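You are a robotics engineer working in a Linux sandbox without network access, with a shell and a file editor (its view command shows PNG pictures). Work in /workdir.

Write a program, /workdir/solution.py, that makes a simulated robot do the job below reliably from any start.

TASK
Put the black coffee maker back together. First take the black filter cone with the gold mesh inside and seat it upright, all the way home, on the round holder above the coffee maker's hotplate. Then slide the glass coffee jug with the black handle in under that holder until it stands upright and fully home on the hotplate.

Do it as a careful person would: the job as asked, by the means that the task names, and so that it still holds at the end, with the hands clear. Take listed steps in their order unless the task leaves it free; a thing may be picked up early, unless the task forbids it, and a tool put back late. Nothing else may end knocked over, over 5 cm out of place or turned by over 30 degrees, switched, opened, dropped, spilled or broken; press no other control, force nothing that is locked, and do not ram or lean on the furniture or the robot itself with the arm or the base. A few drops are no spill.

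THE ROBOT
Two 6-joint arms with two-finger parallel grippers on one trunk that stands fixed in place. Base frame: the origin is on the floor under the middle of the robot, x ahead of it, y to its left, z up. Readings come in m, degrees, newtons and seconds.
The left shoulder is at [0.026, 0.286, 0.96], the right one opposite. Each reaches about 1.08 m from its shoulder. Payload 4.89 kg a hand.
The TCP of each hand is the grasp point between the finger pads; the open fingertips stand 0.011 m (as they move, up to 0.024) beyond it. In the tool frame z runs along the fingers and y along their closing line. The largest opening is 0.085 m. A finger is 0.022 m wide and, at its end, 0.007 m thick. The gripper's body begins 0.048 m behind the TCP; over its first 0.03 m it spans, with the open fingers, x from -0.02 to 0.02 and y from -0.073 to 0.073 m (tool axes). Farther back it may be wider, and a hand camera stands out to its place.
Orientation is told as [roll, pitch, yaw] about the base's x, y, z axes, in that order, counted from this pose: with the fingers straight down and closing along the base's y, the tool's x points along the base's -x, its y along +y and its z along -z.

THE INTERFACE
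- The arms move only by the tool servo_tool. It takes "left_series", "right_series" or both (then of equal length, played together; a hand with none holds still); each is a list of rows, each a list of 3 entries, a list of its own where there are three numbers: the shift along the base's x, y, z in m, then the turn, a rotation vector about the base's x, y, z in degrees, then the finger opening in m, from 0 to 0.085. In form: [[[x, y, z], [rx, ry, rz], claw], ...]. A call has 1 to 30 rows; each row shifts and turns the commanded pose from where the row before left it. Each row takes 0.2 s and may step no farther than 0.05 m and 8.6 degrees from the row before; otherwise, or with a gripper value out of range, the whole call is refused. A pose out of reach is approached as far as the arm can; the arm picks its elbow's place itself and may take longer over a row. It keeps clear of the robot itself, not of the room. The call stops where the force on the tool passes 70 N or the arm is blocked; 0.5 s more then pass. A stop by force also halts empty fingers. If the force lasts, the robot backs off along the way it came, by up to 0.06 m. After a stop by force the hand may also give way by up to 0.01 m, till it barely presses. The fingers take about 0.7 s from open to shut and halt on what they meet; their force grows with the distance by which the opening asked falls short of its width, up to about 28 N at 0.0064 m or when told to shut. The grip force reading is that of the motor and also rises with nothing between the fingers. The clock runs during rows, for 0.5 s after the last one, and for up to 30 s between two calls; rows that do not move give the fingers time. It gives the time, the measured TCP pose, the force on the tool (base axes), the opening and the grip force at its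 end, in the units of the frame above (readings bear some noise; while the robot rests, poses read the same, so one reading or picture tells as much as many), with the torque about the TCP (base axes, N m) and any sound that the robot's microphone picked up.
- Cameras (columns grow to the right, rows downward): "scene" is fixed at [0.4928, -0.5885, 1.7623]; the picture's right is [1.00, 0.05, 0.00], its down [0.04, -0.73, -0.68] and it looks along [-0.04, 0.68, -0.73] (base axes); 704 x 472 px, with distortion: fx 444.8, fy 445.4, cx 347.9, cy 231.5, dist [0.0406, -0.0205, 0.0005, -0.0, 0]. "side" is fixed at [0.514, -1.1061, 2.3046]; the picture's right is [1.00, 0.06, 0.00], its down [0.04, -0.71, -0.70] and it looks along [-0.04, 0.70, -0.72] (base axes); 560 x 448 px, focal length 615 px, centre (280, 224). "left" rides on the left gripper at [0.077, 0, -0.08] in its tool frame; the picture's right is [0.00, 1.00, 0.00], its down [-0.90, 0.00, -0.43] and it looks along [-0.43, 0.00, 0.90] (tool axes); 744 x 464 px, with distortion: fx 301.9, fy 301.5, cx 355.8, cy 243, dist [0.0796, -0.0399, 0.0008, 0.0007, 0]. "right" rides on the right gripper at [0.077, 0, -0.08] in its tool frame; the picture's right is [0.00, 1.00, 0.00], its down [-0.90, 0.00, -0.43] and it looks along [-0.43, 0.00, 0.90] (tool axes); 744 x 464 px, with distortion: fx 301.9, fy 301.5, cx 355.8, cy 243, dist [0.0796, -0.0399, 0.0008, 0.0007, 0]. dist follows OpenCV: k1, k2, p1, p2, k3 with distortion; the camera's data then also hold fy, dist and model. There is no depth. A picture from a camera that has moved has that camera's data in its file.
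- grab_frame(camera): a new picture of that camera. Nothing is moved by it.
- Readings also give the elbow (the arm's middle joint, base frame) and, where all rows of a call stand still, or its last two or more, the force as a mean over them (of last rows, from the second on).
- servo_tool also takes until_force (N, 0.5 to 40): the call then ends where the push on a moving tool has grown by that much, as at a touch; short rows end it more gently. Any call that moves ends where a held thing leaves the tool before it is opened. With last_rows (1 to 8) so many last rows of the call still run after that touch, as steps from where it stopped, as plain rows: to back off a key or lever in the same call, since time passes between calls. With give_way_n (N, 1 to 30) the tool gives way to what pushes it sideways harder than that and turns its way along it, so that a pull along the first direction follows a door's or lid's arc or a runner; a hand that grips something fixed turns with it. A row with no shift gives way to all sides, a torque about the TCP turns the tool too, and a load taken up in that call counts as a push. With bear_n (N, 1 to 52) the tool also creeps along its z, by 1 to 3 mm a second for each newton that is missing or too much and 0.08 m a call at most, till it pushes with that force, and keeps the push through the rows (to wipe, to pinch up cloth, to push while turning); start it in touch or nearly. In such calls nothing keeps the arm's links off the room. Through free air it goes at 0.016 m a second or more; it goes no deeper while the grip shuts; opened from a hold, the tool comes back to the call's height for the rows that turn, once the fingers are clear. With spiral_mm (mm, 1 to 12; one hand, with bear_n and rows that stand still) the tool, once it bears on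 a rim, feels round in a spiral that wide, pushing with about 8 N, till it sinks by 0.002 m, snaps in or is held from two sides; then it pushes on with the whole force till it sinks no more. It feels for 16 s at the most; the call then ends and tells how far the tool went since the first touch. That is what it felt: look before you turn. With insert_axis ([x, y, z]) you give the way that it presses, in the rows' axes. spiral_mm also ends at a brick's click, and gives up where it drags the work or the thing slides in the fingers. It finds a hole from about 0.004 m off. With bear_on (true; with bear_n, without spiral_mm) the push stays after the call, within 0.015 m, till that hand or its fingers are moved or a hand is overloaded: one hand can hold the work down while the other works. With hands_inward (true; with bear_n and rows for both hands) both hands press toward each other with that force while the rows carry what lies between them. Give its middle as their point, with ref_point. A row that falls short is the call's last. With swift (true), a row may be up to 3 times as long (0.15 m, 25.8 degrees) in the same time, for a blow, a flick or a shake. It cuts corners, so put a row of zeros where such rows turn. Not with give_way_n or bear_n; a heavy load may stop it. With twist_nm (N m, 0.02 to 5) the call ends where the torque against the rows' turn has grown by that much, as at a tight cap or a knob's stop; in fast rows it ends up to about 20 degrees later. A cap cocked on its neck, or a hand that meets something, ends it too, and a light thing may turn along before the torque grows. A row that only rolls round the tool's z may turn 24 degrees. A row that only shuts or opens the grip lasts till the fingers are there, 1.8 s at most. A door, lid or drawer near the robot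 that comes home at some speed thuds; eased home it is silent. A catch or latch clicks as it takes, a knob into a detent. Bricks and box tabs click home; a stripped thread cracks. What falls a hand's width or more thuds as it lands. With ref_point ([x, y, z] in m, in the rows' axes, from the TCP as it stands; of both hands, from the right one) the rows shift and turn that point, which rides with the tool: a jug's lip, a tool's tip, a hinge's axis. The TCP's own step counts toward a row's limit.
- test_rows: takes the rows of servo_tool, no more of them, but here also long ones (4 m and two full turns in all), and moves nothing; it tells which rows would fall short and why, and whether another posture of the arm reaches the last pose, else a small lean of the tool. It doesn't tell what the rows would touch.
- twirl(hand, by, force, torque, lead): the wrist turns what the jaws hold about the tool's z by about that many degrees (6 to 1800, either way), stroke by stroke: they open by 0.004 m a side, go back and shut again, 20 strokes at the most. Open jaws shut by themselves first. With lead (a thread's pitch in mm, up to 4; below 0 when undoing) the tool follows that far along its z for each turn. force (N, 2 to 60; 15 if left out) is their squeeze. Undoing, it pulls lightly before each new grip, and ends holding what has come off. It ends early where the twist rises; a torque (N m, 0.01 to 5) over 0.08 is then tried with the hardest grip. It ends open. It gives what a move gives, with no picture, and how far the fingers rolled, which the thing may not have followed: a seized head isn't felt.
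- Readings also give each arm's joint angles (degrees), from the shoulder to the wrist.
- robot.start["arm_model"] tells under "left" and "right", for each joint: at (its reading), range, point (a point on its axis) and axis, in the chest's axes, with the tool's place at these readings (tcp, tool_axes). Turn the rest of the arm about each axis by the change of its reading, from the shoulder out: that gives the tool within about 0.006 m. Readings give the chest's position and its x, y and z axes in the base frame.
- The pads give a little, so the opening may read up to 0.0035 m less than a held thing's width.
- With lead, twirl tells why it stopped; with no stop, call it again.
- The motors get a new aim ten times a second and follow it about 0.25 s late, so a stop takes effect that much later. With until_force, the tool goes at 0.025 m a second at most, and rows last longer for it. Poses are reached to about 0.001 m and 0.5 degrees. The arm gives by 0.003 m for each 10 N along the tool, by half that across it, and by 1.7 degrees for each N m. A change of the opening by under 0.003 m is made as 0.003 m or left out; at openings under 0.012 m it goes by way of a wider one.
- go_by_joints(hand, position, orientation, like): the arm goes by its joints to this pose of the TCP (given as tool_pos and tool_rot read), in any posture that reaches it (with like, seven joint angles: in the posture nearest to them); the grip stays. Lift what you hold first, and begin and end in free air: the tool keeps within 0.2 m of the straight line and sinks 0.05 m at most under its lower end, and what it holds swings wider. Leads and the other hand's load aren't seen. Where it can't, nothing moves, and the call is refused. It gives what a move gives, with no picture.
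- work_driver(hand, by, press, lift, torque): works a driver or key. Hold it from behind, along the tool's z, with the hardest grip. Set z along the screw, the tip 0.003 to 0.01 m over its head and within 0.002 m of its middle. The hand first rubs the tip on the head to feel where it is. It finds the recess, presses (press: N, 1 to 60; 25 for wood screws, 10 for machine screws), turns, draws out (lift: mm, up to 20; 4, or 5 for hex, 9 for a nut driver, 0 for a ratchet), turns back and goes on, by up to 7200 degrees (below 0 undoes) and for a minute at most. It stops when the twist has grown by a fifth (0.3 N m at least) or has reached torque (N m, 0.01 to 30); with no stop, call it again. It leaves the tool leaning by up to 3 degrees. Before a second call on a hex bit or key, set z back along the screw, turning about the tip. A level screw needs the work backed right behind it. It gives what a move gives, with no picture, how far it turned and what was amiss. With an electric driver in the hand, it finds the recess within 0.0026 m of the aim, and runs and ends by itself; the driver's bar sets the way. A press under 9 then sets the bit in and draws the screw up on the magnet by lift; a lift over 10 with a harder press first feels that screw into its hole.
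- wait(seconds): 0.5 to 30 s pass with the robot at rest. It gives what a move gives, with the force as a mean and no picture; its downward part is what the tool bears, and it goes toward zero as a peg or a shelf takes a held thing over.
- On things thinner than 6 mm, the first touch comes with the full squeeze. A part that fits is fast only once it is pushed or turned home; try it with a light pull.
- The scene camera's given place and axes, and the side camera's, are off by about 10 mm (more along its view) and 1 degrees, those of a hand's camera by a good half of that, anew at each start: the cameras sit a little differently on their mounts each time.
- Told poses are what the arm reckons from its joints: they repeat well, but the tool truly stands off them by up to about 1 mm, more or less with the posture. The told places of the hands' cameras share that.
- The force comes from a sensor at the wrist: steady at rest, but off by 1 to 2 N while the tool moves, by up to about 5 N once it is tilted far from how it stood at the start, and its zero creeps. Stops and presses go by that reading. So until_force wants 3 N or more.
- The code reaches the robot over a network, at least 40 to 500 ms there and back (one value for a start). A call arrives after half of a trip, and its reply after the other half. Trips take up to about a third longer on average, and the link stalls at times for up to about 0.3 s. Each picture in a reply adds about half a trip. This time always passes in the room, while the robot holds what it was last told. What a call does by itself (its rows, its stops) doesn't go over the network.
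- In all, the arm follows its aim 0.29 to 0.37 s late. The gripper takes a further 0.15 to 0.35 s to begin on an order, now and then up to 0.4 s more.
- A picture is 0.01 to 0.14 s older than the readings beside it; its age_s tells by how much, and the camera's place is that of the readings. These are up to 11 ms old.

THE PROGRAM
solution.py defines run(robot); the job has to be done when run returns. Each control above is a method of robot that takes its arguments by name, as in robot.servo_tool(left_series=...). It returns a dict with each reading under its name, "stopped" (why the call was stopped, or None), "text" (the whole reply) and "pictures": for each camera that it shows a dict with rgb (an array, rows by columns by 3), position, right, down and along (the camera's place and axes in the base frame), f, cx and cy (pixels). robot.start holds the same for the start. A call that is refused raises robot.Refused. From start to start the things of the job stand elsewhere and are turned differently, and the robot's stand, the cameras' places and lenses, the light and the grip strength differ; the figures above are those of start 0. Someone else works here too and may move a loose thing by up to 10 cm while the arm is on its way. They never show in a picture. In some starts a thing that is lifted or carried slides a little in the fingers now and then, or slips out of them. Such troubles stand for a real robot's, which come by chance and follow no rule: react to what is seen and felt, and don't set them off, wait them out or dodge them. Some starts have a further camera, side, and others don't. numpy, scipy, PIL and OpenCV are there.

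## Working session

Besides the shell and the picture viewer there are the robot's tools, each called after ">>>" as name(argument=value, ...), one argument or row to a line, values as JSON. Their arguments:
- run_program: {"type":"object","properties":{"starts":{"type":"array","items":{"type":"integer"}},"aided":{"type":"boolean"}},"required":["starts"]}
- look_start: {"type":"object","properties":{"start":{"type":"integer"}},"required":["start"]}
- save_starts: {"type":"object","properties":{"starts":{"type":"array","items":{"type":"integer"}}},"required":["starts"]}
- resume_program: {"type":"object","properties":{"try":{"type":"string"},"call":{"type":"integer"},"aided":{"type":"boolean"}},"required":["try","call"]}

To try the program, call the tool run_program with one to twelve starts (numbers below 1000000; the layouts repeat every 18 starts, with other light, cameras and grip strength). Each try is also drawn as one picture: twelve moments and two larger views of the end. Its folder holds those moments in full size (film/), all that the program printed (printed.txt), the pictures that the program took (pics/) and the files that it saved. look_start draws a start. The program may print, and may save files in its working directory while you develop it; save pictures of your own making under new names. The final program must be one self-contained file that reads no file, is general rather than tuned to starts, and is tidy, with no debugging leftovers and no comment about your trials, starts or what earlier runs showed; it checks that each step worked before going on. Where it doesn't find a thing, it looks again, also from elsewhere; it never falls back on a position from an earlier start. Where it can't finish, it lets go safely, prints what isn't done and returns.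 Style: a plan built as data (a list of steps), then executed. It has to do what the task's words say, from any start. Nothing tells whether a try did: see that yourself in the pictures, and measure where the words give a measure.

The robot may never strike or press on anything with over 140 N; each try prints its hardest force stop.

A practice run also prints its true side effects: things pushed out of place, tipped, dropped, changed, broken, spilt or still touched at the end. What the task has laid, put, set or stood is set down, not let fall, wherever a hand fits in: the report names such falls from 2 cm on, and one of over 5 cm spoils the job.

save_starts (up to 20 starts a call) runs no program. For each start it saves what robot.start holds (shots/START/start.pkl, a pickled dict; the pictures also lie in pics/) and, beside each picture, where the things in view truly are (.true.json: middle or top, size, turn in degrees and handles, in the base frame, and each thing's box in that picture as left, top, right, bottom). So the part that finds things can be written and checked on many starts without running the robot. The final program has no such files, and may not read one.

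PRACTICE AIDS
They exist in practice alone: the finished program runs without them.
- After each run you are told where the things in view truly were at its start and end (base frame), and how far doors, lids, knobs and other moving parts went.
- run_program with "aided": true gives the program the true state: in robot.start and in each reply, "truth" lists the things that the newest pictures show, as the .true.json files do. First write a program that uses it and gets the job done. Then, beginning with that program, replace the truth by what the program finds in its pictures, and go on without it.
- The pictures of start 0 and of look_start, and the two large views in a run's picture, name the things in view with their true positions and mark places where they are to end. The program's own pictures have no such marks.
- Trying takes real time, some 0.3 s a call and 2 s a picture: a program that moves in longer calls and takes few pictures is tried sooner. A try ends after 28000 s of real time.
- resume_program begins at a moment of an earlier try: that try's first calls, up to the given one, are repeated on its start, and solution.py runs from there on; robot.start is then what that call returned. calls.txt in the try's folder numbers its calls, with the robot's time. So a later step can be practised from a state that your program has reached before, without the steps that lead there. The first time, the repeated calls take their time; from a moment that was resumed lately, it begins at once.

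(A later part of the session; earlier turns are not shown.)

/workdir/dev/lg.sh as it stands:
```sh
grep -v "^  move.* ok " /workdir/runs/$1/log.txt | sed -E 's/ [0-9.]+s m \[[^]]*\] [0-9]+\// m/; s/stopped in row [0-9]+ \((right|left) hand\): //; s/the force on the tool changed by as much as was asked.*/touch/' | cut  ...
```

>>> run_program(
  starts=[20,22,24,25,26,27,28,29,30,31],
)

```text
start 20: the program ran to its end; ended at 289 s after 168 calls; force stops 0; side effects: none; picture: runs/012_start20/film.png
truly, at the start (base frame, m): permanent mesh coffee filter middle [0.548, 0.202, 0.988], turned -90.0 degrees; coffee maker filter seat top [0.548, 0.22, 1.098], turned -84.0 degrees; coffee jug middle [0.632, -0.094, 0.962], turned 99.0 degrees; coffee maker hotplate top [0.548, 0.22, 0.94], turned -84.0 degrees; coffee maker water tank middle [0.531, 0.379, 1.133], turned -84.0 degrees; microwave timer dial middle [0.633, -0.104, 1.529], turned to 0.0 degrees (shut 0.0, open 300.0); hood light button middle [0.566, -0.34, 1.476], slid to -0.0 (shut 0.0, open 0.003); coffee maker middle [0.54, 0.295, 1.077], turned -84.0 degrees; microwave door middle [0.661, 0.131, 1.576], turned to 0.0 degrees (shut 0.0, open 100.0); coffee maker switch middle [0.468, 0.177, 0.921], slid to -0.0 (shut 0.0, open 0.003); coffee maker plug middle [0.71, 0.488, 1.1], turned 0.0 degrees
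truly, at the end (base frame, m): permanent mesh coffee filter middle [0.546, 0.202, 1.146], turned -94.0 degrees; coffee maker filter seat top [0.548, 0.22, 1.098], turned -84.0 degrees; coffee jug middle [0.547, 0.197, 1.002], turned -93.0 degrees; coffee maker hotplate top [0.548, 0.22, 0.94], turned -84.0 degrees; coffee maker switch middle [0.468, 0.177, 0.921], slid to -0.0 (shut 0.0, open 0.003); kitchen roll middle [0.8, -0.075, 1.021], turned -90.0 degrees; coffee maker water tank middle [0.531, 0.379, 1.133], turned -84.0 degrees; kitchen roll holder middle [0.8, -0.075, 1.062], turned -90.0 degrees; toaster cancel button middle [0.768, 0.086, 0.936], slid to -0.0 (shut 0.0, open 0.002); coffee maker middle [0.54, 0.295, 1.077], turned -84.0 degrees; toaster lever middle [0.824, 0.153, 1.023], slid to -0.0 (shut 0.0, open 0.072); microwave timer dial middle [0.633, -0.104, 1.529], turned to 0.0 degrees (shut 0.0, open 300.0); toaster browning dial middle [0.823, 0.062, 0.936], turned to 100.0 degrees (shut 0.0, open 250.0); kitchen roll middle [0.87, -0.19, 1.012], turned -90.0 degrees; cutlery drawer middle [0.606, -0.11, 0.777], slid to 0.0 (shut 0.0, open 0.408); toaster middle [0.834, 0.181, 0.99], turned -20.0 degrees
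truly, parts that move: microwave timer dial turns from 0 (shut) to 300 (open) degrees: 0 at the start, 0 to 0 on the way, 0 at the end; hood light button slides from 0 (shut) to 3 (open) mm: -0 at the start, -0 to -0 on the way, -0 at the end; microwave door turns from 0 (shut) to 100 (open) degrees: 0 at the start, 0 to 0 on the way, 0 at the end; coffee maker switch slides from 0 (shut) to 3 (open) mm: -0 at the start, -0 to -0 on the way, -0 at the end; toaster cancel button slides from 0 (shut) to 2 (open) mm: -0 at the start, -0 to -0 on the way, -0 at the end; toaster lever slides from 0 (shut) to 72 (open) mm: -0 at the start, -0 to -0 on the way, -0 at the end; toaster browning dial turns from 0 (shut) to 250 (open) degrees: 100 at the start, 100 to 100 on the way, 100 at the end; cutlery drawer slides from 0 (shut) to 408 (open) mm: 0 at the start, 0 to 0 on the way, 0 at the end
Trouble: the jug has slid in the fingers
Trouble: the filter is no longer where it was seen
Done: the filter is seated on its holder and the jug stands home on the hotplate.

start 22: the program ran to its end; ended at 279 s after 136 calls; force stops 0; side effects: none; picture: runs/012_start22/film.png
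truly, at the start (base frame, m): permanent mesh coffee filter middle [0.648, 0.102, 0.988], turned -90.0 degrees; coffee maker filter seat top [0.648, 0.12, 1.098], turned -84.0 degrees; coffee jug middle [0.656, -0.102, 0.962], turned -75.0 degrees; coffee maker water tank middle [0.631, 0.279, 1.133], turned -84.0 degrees; coffee maker middle [0.64, 0.195, 1.077], turned -84.0 degrees; coffee maker switch middle [0.568, 0.077, 0.921], slid to -0.0 (shut 0.0, open 0.003); microwave timer dial middle [0.733, -0.204, 1.529], turned to 0.0 degrees (shut 0.0, open 300.0)
truly, at the end (base frame, m): permanent mesh coffee filter middle [0.691, -0.123, 0.937], turned -135.0 degrees; coffee maker filter seat top [0.648, 0.12, 1.098], turned -84.0 degrees; coffee jug middle [0.755, -0.329, 0.962], turned -92.0 degrees; coffee maker hotplate top [0.648, 0.12, 0.94], turned -84.0 degrees; coffee maker switch middle [0.568, 0.077, 0.921], slid to -0.0 (shut 0.0, open 0.003); coffee maker water tank middle [0.631, 0.279, 1.133], turned -84.0 degrees; coffee maker middle [0.64, 0.195, 1.077], turned -84.0 degrees; oven temperature knob middle [0.491, -0.485, 0.8], turned to 0.0 degrees (shut 0.0, open 250.0); cutlery drawer middle [0.706, -0.21, 0.777], slid to 0.0 (shut 0.0, open 0.408); kitchen roll middle [0.9, -0.175, 1.021], turned -90.0 degrees; kitchen roll holder middle [0.9, -0.175, 1.062], turned -90.0 degrees; front left plate knob middle [0.491, -0.595, 0.8], turned to 0.0 degrees (shut 0.0, open 180.0); hood light button middle [0.666, -0.44, 1.476], slid to -0.0 (shut 0.0, open 0.003)
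truly, parts that move: coffee maker switch slides from 0 (shut) to 3 (open) mm: -0 at the start, -0 to -0 on the way, -0 at the end; microwave timer dial turns from 0 (shut) to 300 (open) degrees: 0 at the start, 0 to 0 on the way, 0 at the end; hood light button slides from 0 (shut) to 3 (open) mm: -0 at the start, -0 to -0 on the way, -0 at the end; toaster cancel button slides from 0 (shut) to 2 (open) mm: -0 at the start, -0 to -0 on the way, -0 at the end; toaster lever slides from 0 (shut) to 72 (open) mm: -0 at the start, -0 to -0 on the way, -0 at the end; toaster browning dial turns from 0 (shut) to 250 (open) degrees: 100 at the start, 100 to 100 on the way, 100 at the end; cutlery drawer slides from 0 (shut) to 408 (open) mm: 0 at the start, 0 to 0 on the way, 0 at the end; utensil drawer slides from 0 (shut) to 408 (open) mm: 0 at the start, 0 to 0 on the way, 0 at the end
Trouble: the filter slipped out of the fingers
Not done: find the filter and the jug; stand the jug out of the way, handle outward; seat the filter on its holder; slide the jug home on the hotplate; draw the hand clear

start 24: the program ran to its end; ended at 211 s after 124 calls; force stops 0; side effects: none; picture: runs/012_start24/film.png
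truly, at the start (base frame, m): permanent mesh coffee filter middle [0.548, 0.202, 0.988], turned -90.0 degrees; coffee maker filter seat top [0.548, 0.22, 1.098], turned -84.0 degrees; coffee jug middle [0.556, -0.014, 0.962], turned 84.0 degrees; coffee maker hotplate top [0.548, 0.22, 0.94], turned -84.0 degrees; coffee maker water tank middle [0.531, 0.38, 1.133], turned -84.0 degrees; microwave timer dial middle [0.633, -0.103, 1.529], turned to 0.0 degrees (shut 0.0, open 300.0); hood light button middle [0.566, -0.34, 1.476], slid to -0.0 (shut 0.0, open 0.003); coffee maker middle [0.54, 0.295, 1.077], turned -84.0 degrees; microwave door middle [0.661, 0.131, 1.576], turned to 0.0 degrees (shut 0.0, open 100.0); coffee maker switch middle [0.468, 0.177, 0.921], slid to -0.0 (shut 0.0, open 0.003); microwave power dial middle [0.633, -0.103, 1.634], turned to 180.0 degrees (shut 0.0, open 180.0); coffee maker plug middle [0.71, 0.488, 1.1], turned 0.0 degrees
truly, at the end (base frame, m): permanent mesh coffee filter middle [0.547, 0.203, 1.146], turned -94.0 degrees; coffee maker filter seat top [0.548, 0.22, 1.098], turned -84.0 degrees; coffee jug middle [0.547, 0.196, 1.002], turned -93.0 degrees; coffee maker hotplate top [0.548, 0.22, 0.94], turned -84.0 degrees; coffee maker switch middle [0.468, 0.177, 0.921], slid to -0.0 (shut 0.0, open 0.003); kitchen roll middle [0.8, -0.075, 1.021], turned -90.0 degrees; coffee maker water tank middle [0.531, 0.38, 1.133], turned -84.0 degrees; kitchen roll holder middle [0.8, -0.075, 1.062], turned -90.0 degrees; toaster cancel button middle [0.768, 0.086, 0.936], slid to -0.0 (shut 0.0, open 0.002); coffee maker middle [0.54, 0.295, 1.077], turned -84.0 degrees; toaster lever middle [0.824, 0.153, 1.023],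 slid to -0.0 (shut 0.0, open 0.072); microwave timer dial middle [0.633, -0.103, 1.529], turned to 0.0 degrees (shut 0.0, open 300.0); toaster browning dial middle [0.823, 0.062, 0.936], turned to 100.0 degrees (shut 0.0, open 250.0); kitchen roll middle [0.87, -0.19, 1.012], turned -90.0 degrees; cutlery drawer middle [0.606, -0.11, 0.777], slid to 0.0 (shut 0.0, open 0.408); toaster middle [0.834, 0.181, 0.99], turned -20.0 degrees
truly, parts that move: microwave timer dial turns from 0 (shut) to 300 (open) degrees: 0 at the start, 0 to 0 on the way, 0 at the end; hood light button slides from 0 (shut) to 3 (open) mm: -0 at the start, -0 to -0 on the way, -0 at the end; microwave door turns from 0 (shut) to 100 (open) degrees: 0 at the start, 0 to 0 on the way, 0 at the end; coffee maker switch slides from 0 (shut) to 3 (open) mm: -0 at the start, -0 to -0 on the way, -0 at the end; microwave power dial turns from 0 (shut) to 180 (open) degrees: 180 at the start, 180 to 180 on the way, 180 at the end; toaster cancel button slides from 0 (shut) to 2 (open) mm: -0 at the start, -0 to -0 on the way, -0 at the end; toaster lever slides from 0 (shut) to 72 (open) mm: -0 at the start, -0 to -0 on the way, -0 at the end; toaster browning dial turns from 0 (shut) to 250 (open) degrees: 100 at the start, 100 to 100 on the way, 100 at the end
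Done: the filter is seated on its holder and the jug stands home on the hotplate.

start 25: the program ran to its end; ended at 231 s after 133 calls; force stops 0; side effects: none; picture: runs/012_start25/film.png
truly, at the start (base frame, m): permanent mesh coffee filter middle [0.598, 0.152, 0.988], turned -90.0 degrees; coffee maker filter seat top [0.598, 0.17, 1.098], turned -84.0 degrees; coffee jug middle [0.684, -0.217, 0.962], turned -74.0 degrees; coffee maker water tank middle [0.581, 0.329, 1.133], turned -84.0 degrees; microwave timer dial middle [0.683, -0.154, 1.529], turned to 0.0 degrees (shut 0.0, open 300.0); hood light button middle [0.616, -0.39, 1.476], slid to -0.0 (shut 0.0, open 0.003); microwave power dial middle [0.683, -0.154, 1.634], turned to 180.0 degrees (shut 0.0, open 180.0); microwave door middle [0.711, 0.081, 1.576], turned to 0.0 degrees (shut 0.0, open 100.0)
truly, at the end (base frame, m): permanent mesh coffee filter middle [0.597, 0.152, 1.146], turned -93.0 degrees; coffee maker filter seat top [0.598, 0.17, 1.098], turned -84.0 degrees; coffee jug middle [0.596, 0.147, 1.002], turned -93.0 degrees; coffee maker hotplate top [0.598, 0.17, 0.94], turned -84.0 degrees; coffee maker switch middle [0.518, 0.127, 0.921], slid to -0.0 (shut 0.0, open 0.003); kitchen roll middle [0.85, -0.125, 1.021], turned -90.0 degrees; coffee maker water tank middle [0.581, 0.329, 1.133], turned -84.0 degrees; kitchen roll holder middle [0.85, -0.125, 1.062], turned -90.0 degrees; toaster cancel button middle [0.818, 0.036, 0.936], slid to -0.0 (shut 0.0, open 0.002); coffee maker middle [0.59, 0.245, 1.077], turned -84.0 degrees; toaster lever middle [0.874, 0.103, 1.023], slid to -0.0 (shut 0.0, open 0.072); microwave timer dial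 middle [0.683, -0.154, 1.529], turned to 0.0 degrees (shut 0.0, open 300.0); toaster browning dial middle [0.873, 0.012, 0.936], turned to 100.0 degrees (shut 0.0, open 250.0); kitchen roll middle [0.92, -0.24, 1.012], turned -90.0 degrees; cutlery drawer middle [0.656, -0.16, 0.777], slid to 0.0 (shut 0.0, open 0.408); toaster middle [0.884, 0.131, 0.99], turned -20.0 degrees
truly, parts that move: microwave timer dial turns from 0 (shut) to 300 (open) degrees: 0 at the start, 0 to 0 on the way, 0 at the end; hood light button slides from 0 (shut) to 3 (open) mm: -0 at the start, -0 to -0 on the way, -0 at the end; microwave power dial turns from 0 (shut) to 180 (open) degrees: 180 at the start, 180 to 180 on the way, 180 at the end; microwave door turns from 0 (shut) to 100 (open) degrees: 0 at the start, 0 to 0 on the way, 0 at the end; coffee maker switch slides from 0 (shut) to 3 (open) mm: -0 at the start, -0 to -0 on the way, -0 at the end; toaster cancel button slides from 0 (shut) to 2 (open) mm: -0 at the start, -0 to -0 on the way, -0 at the end; toaster lever slides from 0 (shut) to 72 (open) mm: -0 at the start, -0 to -0 on the way, -0 at the end; toaster browning dial turns from 0 (shut) to 250 (open) degrees: 100 at the start, 100 to 100 on the way, 100 at the end
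Trouble: the jug is no longer where it was seen
Trouble: an arm did not get where it was sent
Done: the filter is seated on its holder and the jug stands home on the hotplate.

start 26: the program ran to its end; ended at 224 s after 130 calls; force stops 0; side effects: none; picture: runs/012_start26/film.png
truly, at the start (base frame, m): permanent mesh coffee filter middle [0.598, 0.152, 0.988], turned -90.0 degrees; coffee maker filter seat top [0.598, 0.17, 1.098], turned -84.0 degrees; coffee jug middle [0.574, -0.195, 0.962], turned 81.0 degrees; coffee maker water tank middle [0.581, 0.329, 1.133], turned -84.0 degrees; microwave timer dial middle [0.683, -0.154, 1.529], turned to 0.0 degrees (shut 0.0, open 300.0); coffee maker middle [0.59, 0.245, 1.077], turned -84.0 degrees; hood light button middle [0.616, -0.39, 1.476], slid to -0.0 (shut 0.0, open 0.003); coffee maker switch middle [0.518, 0.127, 0.921], slid to -0.0 (shut 0.0, open 0.003); microwave power dial middle [0.683, -0.154, 1.634], turned to 180.0 degrees (shut 0.0, open 180.0); coffee maker plug middle [0.76, 0.438, 1.1], turned 0.0 degrees
truly, at the end (base frame, m): permanent mesh coffee filter middle [0.596, 0.153, 1.146], turned -93.0 degrees; coffee maker filter seat top [0.598, 0.17, 1.098], turned -84.0 degrees; coffee jug middle [0.597, 0.147, 1.002], turned -93.0 degrees; coffee maker hotplate top [0.598, 0.17, 0.94], turned -84.0 degrees; coffee maker switch middle [0.518, 0.127, 0.921], slid to -0.0 (shut 0.0, open 0.003); kitchen roll middle [0.85, -0.125, 1.021], turned -90.0 degrees; coffee maker water tank middle [0.581, 0.329, 1.133], turned -84.0 degrees; kitchen roll holder middle [0.85, -0.125, 1.062], turned -90.0 degrees; toaster cancel button middle [0.818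, 0.036, 0.936], slid to -0.0 (shut 0.0, open 0.002); coffee maker middle [0.59, 0.245, 1.077], turned -84.0 degrees; toaster lever middle [0.874, 0.103, 1.023], slid to -0.0 (shut 0.0, open 0.072); microwave timer dial middle [0.683, -0.154, 1.529], turned to 0.0 degrees (shut 0.0, open 300.0); toaster browning dial middle [0.873, 0.012, 0.936], turned to 100.0 degrees (shut 0.0, open 250.0); kitchen roll middle [0.92, -0.24, 1.012], turned -90.0 degrees; cutlery drawer middle [0.656, -0.16, 0.777], slid to 0.0 (shut 0.0, open 0.408); toaster middle [0.884, 0.131, 0.99], turned -20.0 degrees
truly, parts that move: microwave timer dial turns from 0 (shut) to 300 (open) degrees: 0 at the start, 0 to 0 on the way, 0 at the end; hood light button slides from 0 (shut) to 3 (open) mm: -0 at the start, -0 to -0 on the way, -0 at the end; coffee maker switch slides from 0 (shut) to 3 (open) mm: -0 at the start, -0 to -0 on the way, -0 at the end; microwave power dial turns from 0 (shut) to 180 (open) degrees: 180 at the start, 180 to 180 on the way, 180 at the end; toaster lever slides from 0 (shut) to 72 (open) mm: -0 at the start, -0 to -0 on the way, -0 at the end; toaster browning dial turns from 0 (shut) to 250 (open) degrees: 100 at the start, 100 to 100 on the way, 100 at the end; cutlery drawer slides from 0 (shut) to 408 (open) mm: 0 at the start, 0 to 0 on the way, 0 at the end; toaster cancel button slides from 0 (shut) to 2 (open) mm: -0 at the start, -0 to -0 on the way, -0 at the end
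Done: the filter is seated on its holder and the jug stands home on the hotplate.

start 27: the program ran to its end; ended at 316 s after 166 calls; force stops 0; side effects: none; picture: runs/012_start27/film.png
truly, at the start (base frame, m): permanent mesh coffee filter middle [0.598, 0.152, 0.988], turned -90.0 degrees; coffee maker filter seat top [0.598, 0.17, 1.098], turned -84.0 degrees; coffee jug middle [0.618, -0.055, 0.962], turned -119.0 degrees; coffee maker hotplate top [0.598, 0.17, 0.94], turned -84.0 degrees; coffee maker water tank middle [0.581, 0.33, 1.133], turned -84.0 degrees; microwave timer dial middle [0.683, -0.153, 1.529], turned to 0.0 degrees (shut 0.0, open 300.0); coffee maker middle [0.59, 0.245, 1.077], turned -84.0 degrees; coffee maker switch middle [0.518, 0.127, 0.921], slid to -0.0 (shut 0.0, open 0.003); microwave door middle [0.711, 0.081, 1.576], turned to 0.0 degrees (shut 0.0, open 100.0)
truly, at the end (base frame, m): permanent mesh coffee filter middle [0.596, 0.153, 1.146], turned -93.0 degrees; coffee maker filter seat top [0.598, 0.17, 1.098], turned -84.0 degrees; coffee jug middle [0.597, 0.147, 1.002], turned -93.0 degrees; coffee maker hotplate top [0.598, 0.17, 0.94], turned -84.0 degrees; coffee maker switch middle [0.518, 0.127, 0.921], slid to -0.0 (shut 0.0, open 0.003); kitchen roll middle [0.85, -0.125, 1.021], turned -90.0 degrees; coffee maker water tank middle [0.581, 0.33, 1.133], turned -84.0 degrees; kitchen roll holder middle [0.85, -0.125, 1.062], turned -90.0 degrees; toaster cancel button middle [0.818, 0.036, 0.936], slid to -0.0 (shut 0.0, open 0.002); coffee maker middle [0.59, 0.245, 1.077], turned -84.0 degrees; toaster lever middle [0.874, 0.103, 1.023], slid to -0.0 (shut 0.0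, open 0.072); microwave timer dial middle [0.683, -0.153, 1.529], turned to 0.0 degrees (shut 0.0, open 300.0); toaster browning dial middle [0.873, 0.012, 0.936], turned to 100.0 degrees (shut 0.0, open 250.0); kitchen roll middle [0.92, -0.24, 1.012], turned -90.0 degrees; cutlery drawer middle [0.656, -0.16, 0.777], slid to 0.0 (shut 0.0, open 0.408); toaster middle [0.884, 0.131, 0.99], turned -20.0 degrees
truly, parts that move: microwave timer dial turns from 0 (shut) to 300 (open) degrees: 0 at the start, 0 to 0 on the way, 0 at the end; coffee maker switch slides from 0 (shut) to 3 (open) mm: -0 at the start, -0 to -0 on the way, -0 at the end; microwave door turns from 0 (shut) to 100 (open) degrees: 0 at the start, 0 to 0 on the way, 0 at the end; toaster cancel button slides from 0 (shut) to 2 (open) mm: -0 at the start, -0 to -0 on the way, -0 at the end; toaster lever slides from 0 (shut) to 72 (open) mm: -0 at the start, -0 to -0 on the way, -0 at the end; toaster browning dial turns from 0 (shut) to 250 (open) degrees: 100 at the start, 100 to 100 on the way, 100 at the end; cutlery drawer slides from 0 (shut) to 408 (open) mm: 0 at the start, 0 to 0 on the way, 0 at the end; utensil drawer slides from 0 (shut) to 408 (open) mm: 0 at the start, 0 to 0 on the way, 0 at the end
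Trouble: the jug slipped out of the fingers
Trouble: an arm did not get where it was sent
Trouble: the jug has slid in the fingers
Done: the filter is seated on its holder and the jug stands home on the hotplate.

start 28: the program ran to its end; ended at 295 s after 166 calls; force stops 0; side effects: none; picture: runs/012_start28/film.png
truly, at the start (base frame, m): permanent mesh coffee filter middle [0.648, 0.202, 0.988], turned -90.0 degrees; coffee maker filter seat top [0.648, 0.22, 1.098], turned -84.0 degrees; coffee jug middle [0.608, -0.024, 0.962], turned -166.0 degrees; coffee maker water tank middle [0.631, 0.38, 1.133], turned -84.0 degrees; microwave timer dial middle [0.733, -0.103, 1.529], turned to 0.0 degrees (shut 0.0, open 300.0); hood light button middle [0.666, -0.34, 1.476], slid to -0.0 (shut 0.0, open 0.003)
truly, at the end (base frame, m): permanent mesh coffee filter middle [0.647, 0.202, 1.146], turned -93.0 degrees; coffee maker filter seat top [0.648, 0.22, 1.098], turned -84.0 degrees; coffee jug middle [0.647, 0.197, 1.002], turned -92.0 degrees; coffee maker hotplate top [0.648, 0.22, 0.94], turned -84.0 degrees; coffee maker switch middle [0.568, 0.177, 0.921], slid to -0.0 (shut 0.0, open 0.003); kitchen roll middle [0.9, -0.075, 1.021], turned -90.0 degrees; coffee maker water tank middle [0.631, 0.38, 1.133], turned -84.0 degrees; kitchen roll holder middle [0.9, -0.075, 1.062], turned -90.0 degrees; toaster cancel button middle [0.868, 0.086, 0.936], slid to -0.0 (shut 0.0, open 0.002); coffee maker middle [0.64, 0.295, 1.077], turned -84.0 degrees; toaster lever middle [0.924, 0.153, 1.023], slid to -0.0 (shut 0.0, open 0.072); microwave timer dial middle [0.733, -0.103, 1.529], turned to 0.0 degrees (shut 0.0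, open 300.0); toaster browning dial middle [0.923, 0.062, 0.936], turned to 100.0 degrees (shut 0.0, open 250.0); kitchen roll middle [0.97, -0.19, 1.012], turned -90.0 degrees; cutlery drawer middle [0.706, -0.11, 0.777], slid to 0.0 (shut 0.0, open 0.408); toaster middle [0.934, 0.181, 0.99], turned -20.0 degrees
truly, parts that move: microwave timer dial turns from 0 (shut) to 300 (open) degrees: 0 at the start, 0 to 0 on the way, 0 at the end; hood light button slides from 0 (shut) to 3 (open) mm: -0 at the start, -0 to -0 on the way, -0 at the end; coffee maker switch slides from 0 (shut) to 3 (open) mm: -0 at the start, -0 to -0 on the way, -0 at the end; toaster cancel button slides from 0 (shut) to 2 (open) mm: -0 at the start, -0 to -0 on the way, -0 at the end; toaster lever slides from 0 (shut) to 72 (open) mm: -0 at the start, -0 to -0 on the way, -0 at the end; toaster browning dial turns from 0 (shut) to 250 (open) degrees: 100 at the start, 100 to 100 on the way, 100 at the end; cutlery drawer slides from 0 (shut) to 408 (open) mm: 0 at the start, 0 to 0 on the way, 0 at the end; oven temperature knob turns from 0 (shut) to 250 (open) degrees: 0 at the start, 0 to 0 on the way, 0 at the end
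Trouble: the jug has slid in the fingers
Trouble: the filter has slid in the fingers
Done: the filter is seated on its holder and the jug stands home on the hotplate.

start 29: the program ran to its end; ended at 214 s after 129 calls; force stops 0; side effects: none; picture: runs/012_start29/film.png
truly, at the start (base frame, m): permanent mesh coffee filter middle [0.598, 0.102, 0.988], turned -90.0 degrees; coffee maker filter seat top [0.598, 0.12, 1.098], turned -84.0 degrees; coffee jug middle [0.534, -0.112, 0.962], turned 171.0 degrees; coffee maker water tank middle [0.581, 0.28, 1.133], turned -84.0 degrees; microwave timer dial middle [0.683, -0.203, 1.529], turned to 0.0 degrees (shut 0.0, open 300.0); microwave door middle [0.711, 0.031, 1.576], turned to 0.0 degrees (shut 0.0, open 100.0); coffee maker middle [0.59, 0.195, 1.077], turned -84.0 degrees; hood light button middle [0.616, -0.44, 1.476], slid to -0.0 (shut 0.0, open 0.003); microwave power dial middle [0.683, -0.203, 1.634], turned to 180.0 degrees (shut 0.0, open 180.0); coffee maker switch middle [0.518, 0.077, 0.921], slid to -0.0 (shut 0.0, open 0.003)
truly, at the end (base frame, m): permanent mesh coffee filter middle [0.597, 0.103, 1.146], turned -94.0 degrees; coffee maker filter seat top [0.598, 0.12, 1.098], turned -84.0 degrees; coffee jug middle [0.596, 0.097, 1.002], turned -93.0 degrees; coffee maker hotplate top [0.598, 0.12, 0.94], turned -84.0 degrees; coffee maker switch middle [0.518, 0.077, 0.921], slid to -0.0 (shut 0.0, open 0.003); kitchen roll middle [0.85, -0.175, 1.021], turned -90.0 degrees; coffee maker water tank middle [0.581, 0.28, 1.133], turned -84.0 degrees; kitchen roll holder middle [0.85, -0.175, 1.062], turned -90.0 degrees; toaster cancel button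 middle [0.818, -0.014, 0.936], slid to -0.0 (shut 0.0, open 0.002); coffee maker middle [0.59, 0.195, 1.077], turned -84.0 degrees; toaster lever middle [0.874, 0.053, 1.023], slid to -0.0 (shut 0.0, open 0.072); microwave timer dial middle [0.683, -0.203, 1.529], turned to 0.0 degrees (shut 0.0, open 300.0); toaster browning dial middle [0.873, -0.038, 0.936], turned to 100.0 degrees (shut 0.0, open 250.0); kitchen roll middle [0.92, -0.29, 1.012], turned -90.0 degrees; cutlery drawer middle [0.656, -0.21, 0.777], slid to 0.0 (shut 0.0, open 0.408); toaster middle [0.884, 0.081, 0.99], turned -20.0 degrees
truly, parts that move: microwave timer dial turns from 0 (shut) to 300 (open) degrees: 0 at the start, 0 to 0 on the way, 0 at the end; microwave door turns from 0 (shut) to 100 (open) degrees: 0 at the start, 0 to 0 on the way, 0 at the end; hood light button slides from 0 (shut) to 3 (open) mm: -0 at the start, -0 to -0 on the way, -0 at the end; microwave power dial turns from 0 (shut) to 180 (open) degrees: 180 at the start, 180 to 180 on the way, 180 at the end; coffee maker switch slides from 0 (shut) to 3 (open) mm: -0 at the start, -0 to -0 on the way, -0 at the end; toaster cancel button slides from 0 (shut) to 2 (open) mm: -0 at the start, -0 to -0 on the way, -0 at the end; toaster lever slides from 0 (shut) to 72 (open) mm: -0 at the start, -0 to -0 on the way, -0 at the end; toaster browning dial turns from 0 (shut) to 250 (open) degrees: 100 at the start, 100 to 100 on the way, 100 at the end
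Done: the filter is seated on its holder and the jug stands home on the hotplate.

start 30: the program ran to its end; ended at 247 s after 123 calls; force stops 0; side effects: none; picture: runs/012_start30/film.png
truly, at the start (base frame, m): permanent mesh coffee filter middle [0.648, 0.152, 0.988], turned -90.0 degrees; coffee maker filter seat top [0.648, 0.17, 1.098], turned -84.0 degrees; coffee jug middle [0.569, -0.066, 0.962], turned -159.0 degrees; coffee maker hotplate top [0.648, 0.17, 0.94], turned -84.0 degrees; coffee maker water tank middle [0.631, 0.329, 1.133], turned -84.0 degrees; microwave timer dial middle [0.733, -0.154, 1.529], turned to 0.0 degrees (shut 0.0, open 300.0)
truly, at the end (base frame, m): permanent mesh coffee filter middle [0.647, 0.153, 1.146], turned -94.0 degrees; coffee maker filter seat top [0.648, 0.17, 1.098], turned -84.0 degrees; coffee jug middle [0.647, 0.146, 1.002], turned -92.0 degrees; coffee maker hotplate top [0.648, 0.17, 0.94], turned -84.0 degrees; coffee maker switch middle [0.568, 0.127, 0.921], slid to -0.0 (shut 0.0, open 0.003); kitchen roll middle [0.9, -0.125, 1.021], turned -90.0 degrees; coffee maker water tank middle [0.631, 0.329, 1.133], turned -84.0 degrees; kitchen roll holder middle [0.9, -0.125, 1.062], turned -90.0 degrees; toaster cancel button middle [0.868, 0.036, 0.936], slid to -0.0 (shut 0.0, open 0.002); coffee maker middle [0.64, 0.245, 1.077], turned -84.0 degrees; toaster lever middle [0.924, 0.102, 1.023], slid to -0.0 (shut 0.0, open 0.072); microwave timer dial middle [0.733, -0.154, 1.529], turned to 0.0 degrees (shut 0.0, open 300.0); toaster browning dial middle [0.923, 0.012, 0.936], turned to 100.0 degrees (shut 0.0, open 250.0); kitchen roll middle [0.97, -0.24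, 1.012], turned -90.0 degrees; cutlery drawer middle [0.706, -0.16, 0.777], slid to 0.0 (shut 0.0, open 0.408); toaster middle [0.934, 0.131, 0.99], turned -20.0 degrees
truly, parts that move: microwave timer dial turns from 0 (shut) to 300 (open) degrees: 0 at the start, 0 to 0 on the way, 0 at the end; coffee maker switch slides from 0 (shut) to 3 (open) mm: -0 at the start, -0 to -0 on the way, -0 at the end; toaster lever slides from 0 (shut) to 72 (open) mm: -0 at the start, -0 to -0 on the way, -0 at the end; toaster browning dial turns from 0 (shut) to 250 (open) degrees: 100 at the start, 100 to 100 on the way, 100 at the end; cutlery drawer slides from 0 (shut) to 408 (open) mm: 0 at the start, 0 to 0 on the way, 0 at the end; toaster cancel button slides from 0 (shut) to 2 (open) mm: -0 at the start, -0 to -0 on the way, -0 at the end; oven temperature knob turns from 0 (shut) to 250 (open) degrees: 0 at the start, 0 to 0 on the way, 0 at the end; utensil drawer slides from 0 (shut) to 408 (open) mm: 0 at the start, 0 to 0 on the way, 0 at the end
Done: the filter is seated on its holder and the jug stands home on the hotplate.

start 31: the program ran to its end; ended at 229 s after 152 calls; force stops 0; side effects: none; picture: runs/012_start31/film.png
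truly, at the start (base frame, m): permanent mesh coffee filter middle [0.598, 0.202, 0.988], turned -90.0 degrees; coffee maker filter seat top [0.598, 0.22, 1.098], turned -84.0 degrees; coffee jug middle [0.58, -0.147, 0.962], turned -72.0 degrees; coffee maker water tank middle [0.581, 0.379, 1.133], turned -84.0 degrees; coffee maker middle [0.59, 0.295, 1.077], turned -84.0 degrees; microwave timer dial middle [0.683, -0.104, 1.529], turned to 0.0 degrees (shut 0.0, open 300.0); coffee maker switch middle [0.518, 0.177, 0.921], slid to -0.0 (shut 0.0, open 0.003); hood light button middle [0.616, -0.34, 1.476], slid to -0.0 (shut 0.0, open 0.003)
truly, at the end (base frame, m): permanent mesh coffee filter middle [0.596, 0.204, 1.146], turned -94.0 degrees; coffee maker filter seat top [0.598, 0.22, 1.098], turned -84.0 degrees; coffee jug middle [0.596, 0.197, 1.002], turned -93.0 degrees; coffee maker hotplate top [0.598, 0.22, 0.94], turned -84.0 degrees; coffee maker switch middle [0.518, 0.177, 0.921], slid to -0.0 (shut 0.0, open 0.003); kitchen roll middle [0.85, -0.075, 1.021], turned -90.0 degrees; coffee maker water tank middle [0.581, 0.379, 1.133], turned -84.0 degrees; kitchen roll holder middle [0.85, -0.075, 1.062], turned -90.0 degrees; toaster cancel button middle [0.818, 0.086, 0.936], slid to -0.0 (shut 0.0, open 0.002); coffee maker middle [0.59, 0.295, 1.077], turned -84.0 degrees; toaster lever middle [0.874, 0.153, 1.023], slid to -0.0 (shut 0.0, open 0.072); microwave timer dial middle [0.683, -0.104, 1.529], turned to 0.0 degrees (shut 0.0, open 300.0); toaster browning dial middle [0.873, 0.062, 0.936], turned to 100.0 degrees (shut 0.0, open 250.0); kitchen roll middle [0.92, -0.19, 1.012], turned -90.0 degrees; cutlery drawer middle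 [0.656, -0.11, 0.777], slid to 0.0 (shut 0.0, open 0.408); toaster middle [0.884, 0.181, 0.99], turned -20.0 degrees
truly, parts that move: microwave timer dial turns from 0 (shut) to 300 (open) degrees: 0 at the start, 0 to 0 on the way, 0 at the end; coffee maker switch slides from 0 (shut) to 3 (open) mm: -0 at the start, -0 to -0 on the way, -0 at the end; hood light button slides from 0 (shut) to 3 (open) mm: -0 at the start, -0 to -0 on the way, -0 at the end; toaster lever slides from 0 (shut) to 72 (open) mm: -0 at the start, -0 to -0 on the way, -0 at the end; toaster browning dial turns from 0 (shut) to 250 (open) degrees: 100 at the start, 100 to 100 on the way, 100 at the end; cutlery drawer slides from 0 (shut) to 408 (open) mm: 0 at the start, 0 to 0 on the way, 0 at the end; toaster cancel button slides from 0 (shut) to 2 (open) mm: -0 at the start, -0 to -0 on the way, -0 at the end; oven temperature knob turns from 0 (shut) to 250 (open) degrees: 0 at the start, 0 to 0 on the way, 0 at the end
Done: the filter is seated on its holder and the jug stands home on the hotplate.
```

```bash
cd /workdir && cat > dev/ev.sh <<'E'
for d in "$@"; do echo "== $d"; sh /workdir/dev/lg.sh $d 175 | grep -v "touch$" | sed -E 's/ m \[[^]]*\] [0-9]+\/[0-9.]+//; s/; the commanded.*//' | grep -E "SLID|PRINT Tr|PRINT Not|NOT"; done
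E
sh dev/ev.sh 012_start20 012_start22 012_start25 012_start27 012_start28 012_start31; sh dev/lg.sh 012_start22 150 | grep -B3 -A2 "PRINT Tr"
```

```text
== 012_start20
look 7 jug 1.5s j [321.4 105.1 2.0 | -1.2 -0.1 -168.0] 624/0.74 SLID [8.6 -0.1 -16.9 | -0.1 -0.7 0.1]
PRINT Trouble: the jug has slid in the fingers
look 14 jug 1.1s j [436.0 129.8 10.9 | 0.0 -8.2 0.6] 608/0.69 SLID [16.0 -0.1 -9.0 | -0.0 -8.0 0.0]
PRINT Trouble: the filter is no longer where it was seen
look 25 filter 1.3s f [167.9 -0.6 48.7 | -0.0 -5.8 0.1] 613/0.85 SLID [8.4 -0.4 -7.1 | 0.2 -6.0 -0.0]
look 28 filter 1.0s f [96.3 -0.5 223.2 | -0.1 -4.3 0.1] 560/0.89 SLID [6.1 0.0 -5.2 | 0.0 -4.4 0.2]
look 38 jug 1.1s j [177.1 -1.0 19.6 | 0.0 -3.2 -0.2] 432/0.89 SLID [6.3 0.7 -4.5 | 0.2 -3.3 -0.2]
== 012_start22
  move 103.5 NOT [0.6358, -0.1197, 1.0412] [0.0, 56.7, -93.1] F [-1.7, -0.4, -2.4] 0.0 [-4, 16, 0, 104, 119, 33, 89] the held thing left the tool
PRINT Trouble: the filter slipped out of the fingers
PRINT Not done: find the filter and the jug; stand the jug out of the way, handle outward; seat the filter on its holder; slide the jug home on the hotplate; draw the hand cle
== 012_start25
PRINT Trouble: the jug is no longer where it was seen
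  move 44.7 NOT [0.6958, -0.2648, 1.112] [-1.1, 0.4, -74.0] F [0.2, -0.3, -0.4] 0.0451 [2, 21, 0, 69, 89, 90, 76] the arm was blocked (hand on something outside); the comman
PRINT Trouble: an arm did not get where it was sent
== 012_start27
PRINT Trouble: the jug slipped out of the fingers
  move 62.9 NOT [0.5877, -0.1313, 1.0846] [-0.2, 0.0, -119.6] F [-0.1, -0.5, -0.5] 0.0445 [16, 13, 0, 84, 97, 90, 135] 
PRINT Trouble: an arm did not get where it was sent
look 12 jug 1.3s j [387.8 17.1 14.5 | -1.0 -4.3 -23.8] 675/0.74 SLID [8.6 0.2 -5.3 | 0.1 -4.4 -0.1]
look 31 jug 1.1s j [436.3 130.0 0.0 | -0.1 -0.5 -0.2] 486/0.74 SLID [16.5 -0.4 -25.0 | -0.1 -0.5 0.1]
PRINT Trouble: the jug has slid in the fingers
== 012_start28
look 7 jug 1.7s j [241.8 -14.1 0.3 | 0.1 0.1 -72.9] 316/0.92 SLID [13.0 -0.0 -20.3 | -0.1 -0.0 -0.1]
PRINT Trouble: the jug has slid in the fingers
look 21 filter 1.3s f [167.6 -0.1 41.7 | 0.1 -4.6 -0.3] 554/0.88 SLID [8.3 0.6 -14.9 | 0.3 -4.4 0.0]
PRINT Trouble: the filter has slid in the fingers
== 012_start31
look 14 - m0.65 f [-0.0 0.3 40.0 | 0.0 -0.0 2.8] 430/0.76 j [420.0 129.2 0.0 | 0.0 -0.0 0.5] 111/0.91
look 15 filter 1.0s f [-1.3 0.2 55.6 | -0.1 0.5 2.7] 381/0.84 m [647.6 119.4 900.0 | -0.0 0.0 -83.9] 382/0.76
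  move 103.5 NOT [0.6358, -0.1197, 1.0412] [0.0, 56.7, -93.1] F [-1.7, -0.4, -2.4] 0.0 [-4, 16, 0, 104, 119, 33, 89] the held thing left the tool; the
PRINT Trouble: the filter slipped out of the fingers
look 16 - m0.84 j [420.2 129.9 0.0 | 0.0 -0.0 0.5] 111/0.90
look 17 - m0.86 j [419.3 130.3 0.0 | 0.0 -0.0 0.6] 133/0.92
```

```bash
cd /workdir && grep -B7 -A3 "did not get" runs/012_start25/log.txt runs/012_start27/log.txt -h | cut -c1-210; sh dev/lg.sh 012_start20 | grep -B3 -A2 "no longer"
```

```text
  move 30.4 ok [0.6978, -0.2643, 1.0998] [-0.1, 0.1, -73.5] F [-0.1, 0.3, -0.3] 0.0851 [2, 21, 0, 71, 92, 90, 75] 
look 4 - 1.9s m [597.9 169.7 900.0 | -0.0 0.0 -84.0] 182/0.87 f [-0.2 0.2 40.0 | 0.0 0.0 3.1] 174/0.90 j [359.7 98.9 0.0 | 0.0 0.0 19.0] 505/0.90
  move 37.0 ok [0.6981, -0.2659, 1.0636] [-0.1, 0.1, -74.0] F [0.0, 0.3, 0.8] 0.0451 [2, 21, 0, 76, 97, 90, 76] 
look 5 - 3.2s m [597.9 169.6 900.0 | -0.0 0.0 -84.0] 182/0.87 f [-0.3 0.3 40.0 | 0.0 0.0 3.1] 173/0.90 j [270.1 112.2 -0.0 | 0.0 0.0 24.6] 251/0.94
PRINT Trouble: the jug is no longer where it was seen
  move 43.6 ok [0.6982, -0.2655, 1.1087] [-0.1, 0.1, -74.0] F [0.1, 0.1, -0.2] 0.0451 [2, 21, 0, 70, 91, 90, 76] 
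  move 44.7 NOT [0.6958, -0.2648, 1.112] [-1.1, 0.4, -74.0] F [0.2, -0.3, -0.4] 0.0451 [2, 21, 0, 69, 89, 90, 76] stopped in row 3 (right hand): the arm was blocked (hand on something outside); the comman
PRINT Trouble: an arm did not get where it was sent
  move 46.3 ok [0.7221, -0.1733, 1.0994] [-0.2, -0.1, -68.5] F [-0.2, -0.2, 0.5] 0.0451 [10, 28, 0, 60, 89, 90, 78] 
look 6 - 2.0s m [598.0 169.7 900.0 | -0.0 0.0 -84.0] 182/0.87 f [-0.3 0.3 40.0 | 0.0 0.0 3.0] 173/0.90 j [270.0 112.8 -0.0 | 0.0 0.0 24.5] 507/0.95
  move 52.5 ok [0.7232, -0.1739, 1.0646] [-0.1, -0.1, -68.5] F [0.0, 0.1, 0.2] 0.0451 [10, 29, 0, 65, 94, 90, 78] 
--
  move 45.8 ok [0.5938, -0.0995, 1.0186] [-0.2, 0.0, -119.6] F [-0.4, -0.2, 0.2] 0.0452 [18, 18, 0, 87, 105, 90, 138] 
look 6 - 2.0s m [598.3 169.5 900.0 | -0.0 0.0 -84.1] 182/0.86 f [-0.3 0.3 40.0 | 0.0 -0.0 3.0] 175/0.87 j [203.6 42.3 0.0 | 0.0 0.0 -26.5] 748/0.87
  move 53.0 ok [0.5936, -0.0991, 1.039] [-0.2, -0.3, -119.6] F [-0.3, -0.5, -2.9] 0.0137 [19, 17, 0, 85, 102, 90, 138] 
look 7 jug 1.4s j [202.8 42.3 20.2 | 0.0 0.3 -26.5] 673/0.89 m [598.2 169.5 900.0 | -0.0 0.0 -84.1] 182/0.86
  move 58.2 NOT [0.5875, -0.1318, 1.0451] [-0.1, 0.3, -119.6] F [-2.2, -1.0, 8.8] 0.0 [16, 14, 0, 89, 103, 90, 135] stopped in row 5 (right hand): the force on the tool changed by as much as was asked; the 
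PRINT Trouble: the jug slipped out of the fingers
  move 62.9 NOT [0.5877, -0.1313, 1.0846] [-0.2, 0.0, -119.6] F [-0.1, -0.5, -0.5] 0.0445 [16, 13, 0, 84, 97, 90, 135] 
PRINT Trouble: an arm did not get where it was sent
  move 64.5 ok [0.5876, -0.1314, 1.1287] [-0.2, 0.0, -119.6] F [-0.1, 0.5, -0.8] 0.0445 [16, 13, 0, 78, 90, 90, 135] 
  move 66.1 ok [0.5887, -0.1319, 1.1652] [-0.2, 0.0, -119.6] F [0.3, 0.0, -0.2] 0.0445 [16, 13, 0, 72, 85, 90, 135] 
  move 67.8 ok [0.588, -0.1304, 1.0996] [-0.2, 0.0, -119.6] F [-0.7, -0.2, -0.4] 0.0445 [16, 13, 0, 82, 94, 90, 135] 
look 17 - m0.87 f [-0.4 0.3 40.0 | 0.0 0.0 3.1] 178/0.91 j [419.5 130.1 0.0 | 0.0 0.0 -0.2] 531/0.71
look 18 - m0.87 f [-0.1 0.1 40.0 | 0.0 0.0 2.9] 305/0.92 j [420.0 128.6 0.0 | 0.0 0.0 -0.4] 111/0.91
look 19 - m0.68 f [-28.9 10.3 40.0 | 0.0 0.0 3.2] 309/0.83 j [419.7 128.0 0.0 | 0.0 -0.0 -0.4] 111/0.91
PRINT Trouble: the filter is no longer where it was seen
look 20 - m0.87 f [-28.9 10.6 40.0 | 0.0 0.0 3.0] 272/0.85 j [420.7 126.9 0.0 | 0.0 -0.0 -0.6] 110/0.93
look 21 - m0.84 f [-28.9 10.3 40.0 | 0.0 -0.0 3.1] 272/0.85 j [420.4 127.7 0.0 | 0.0 -0.0 -0.5] 111/0.91
```

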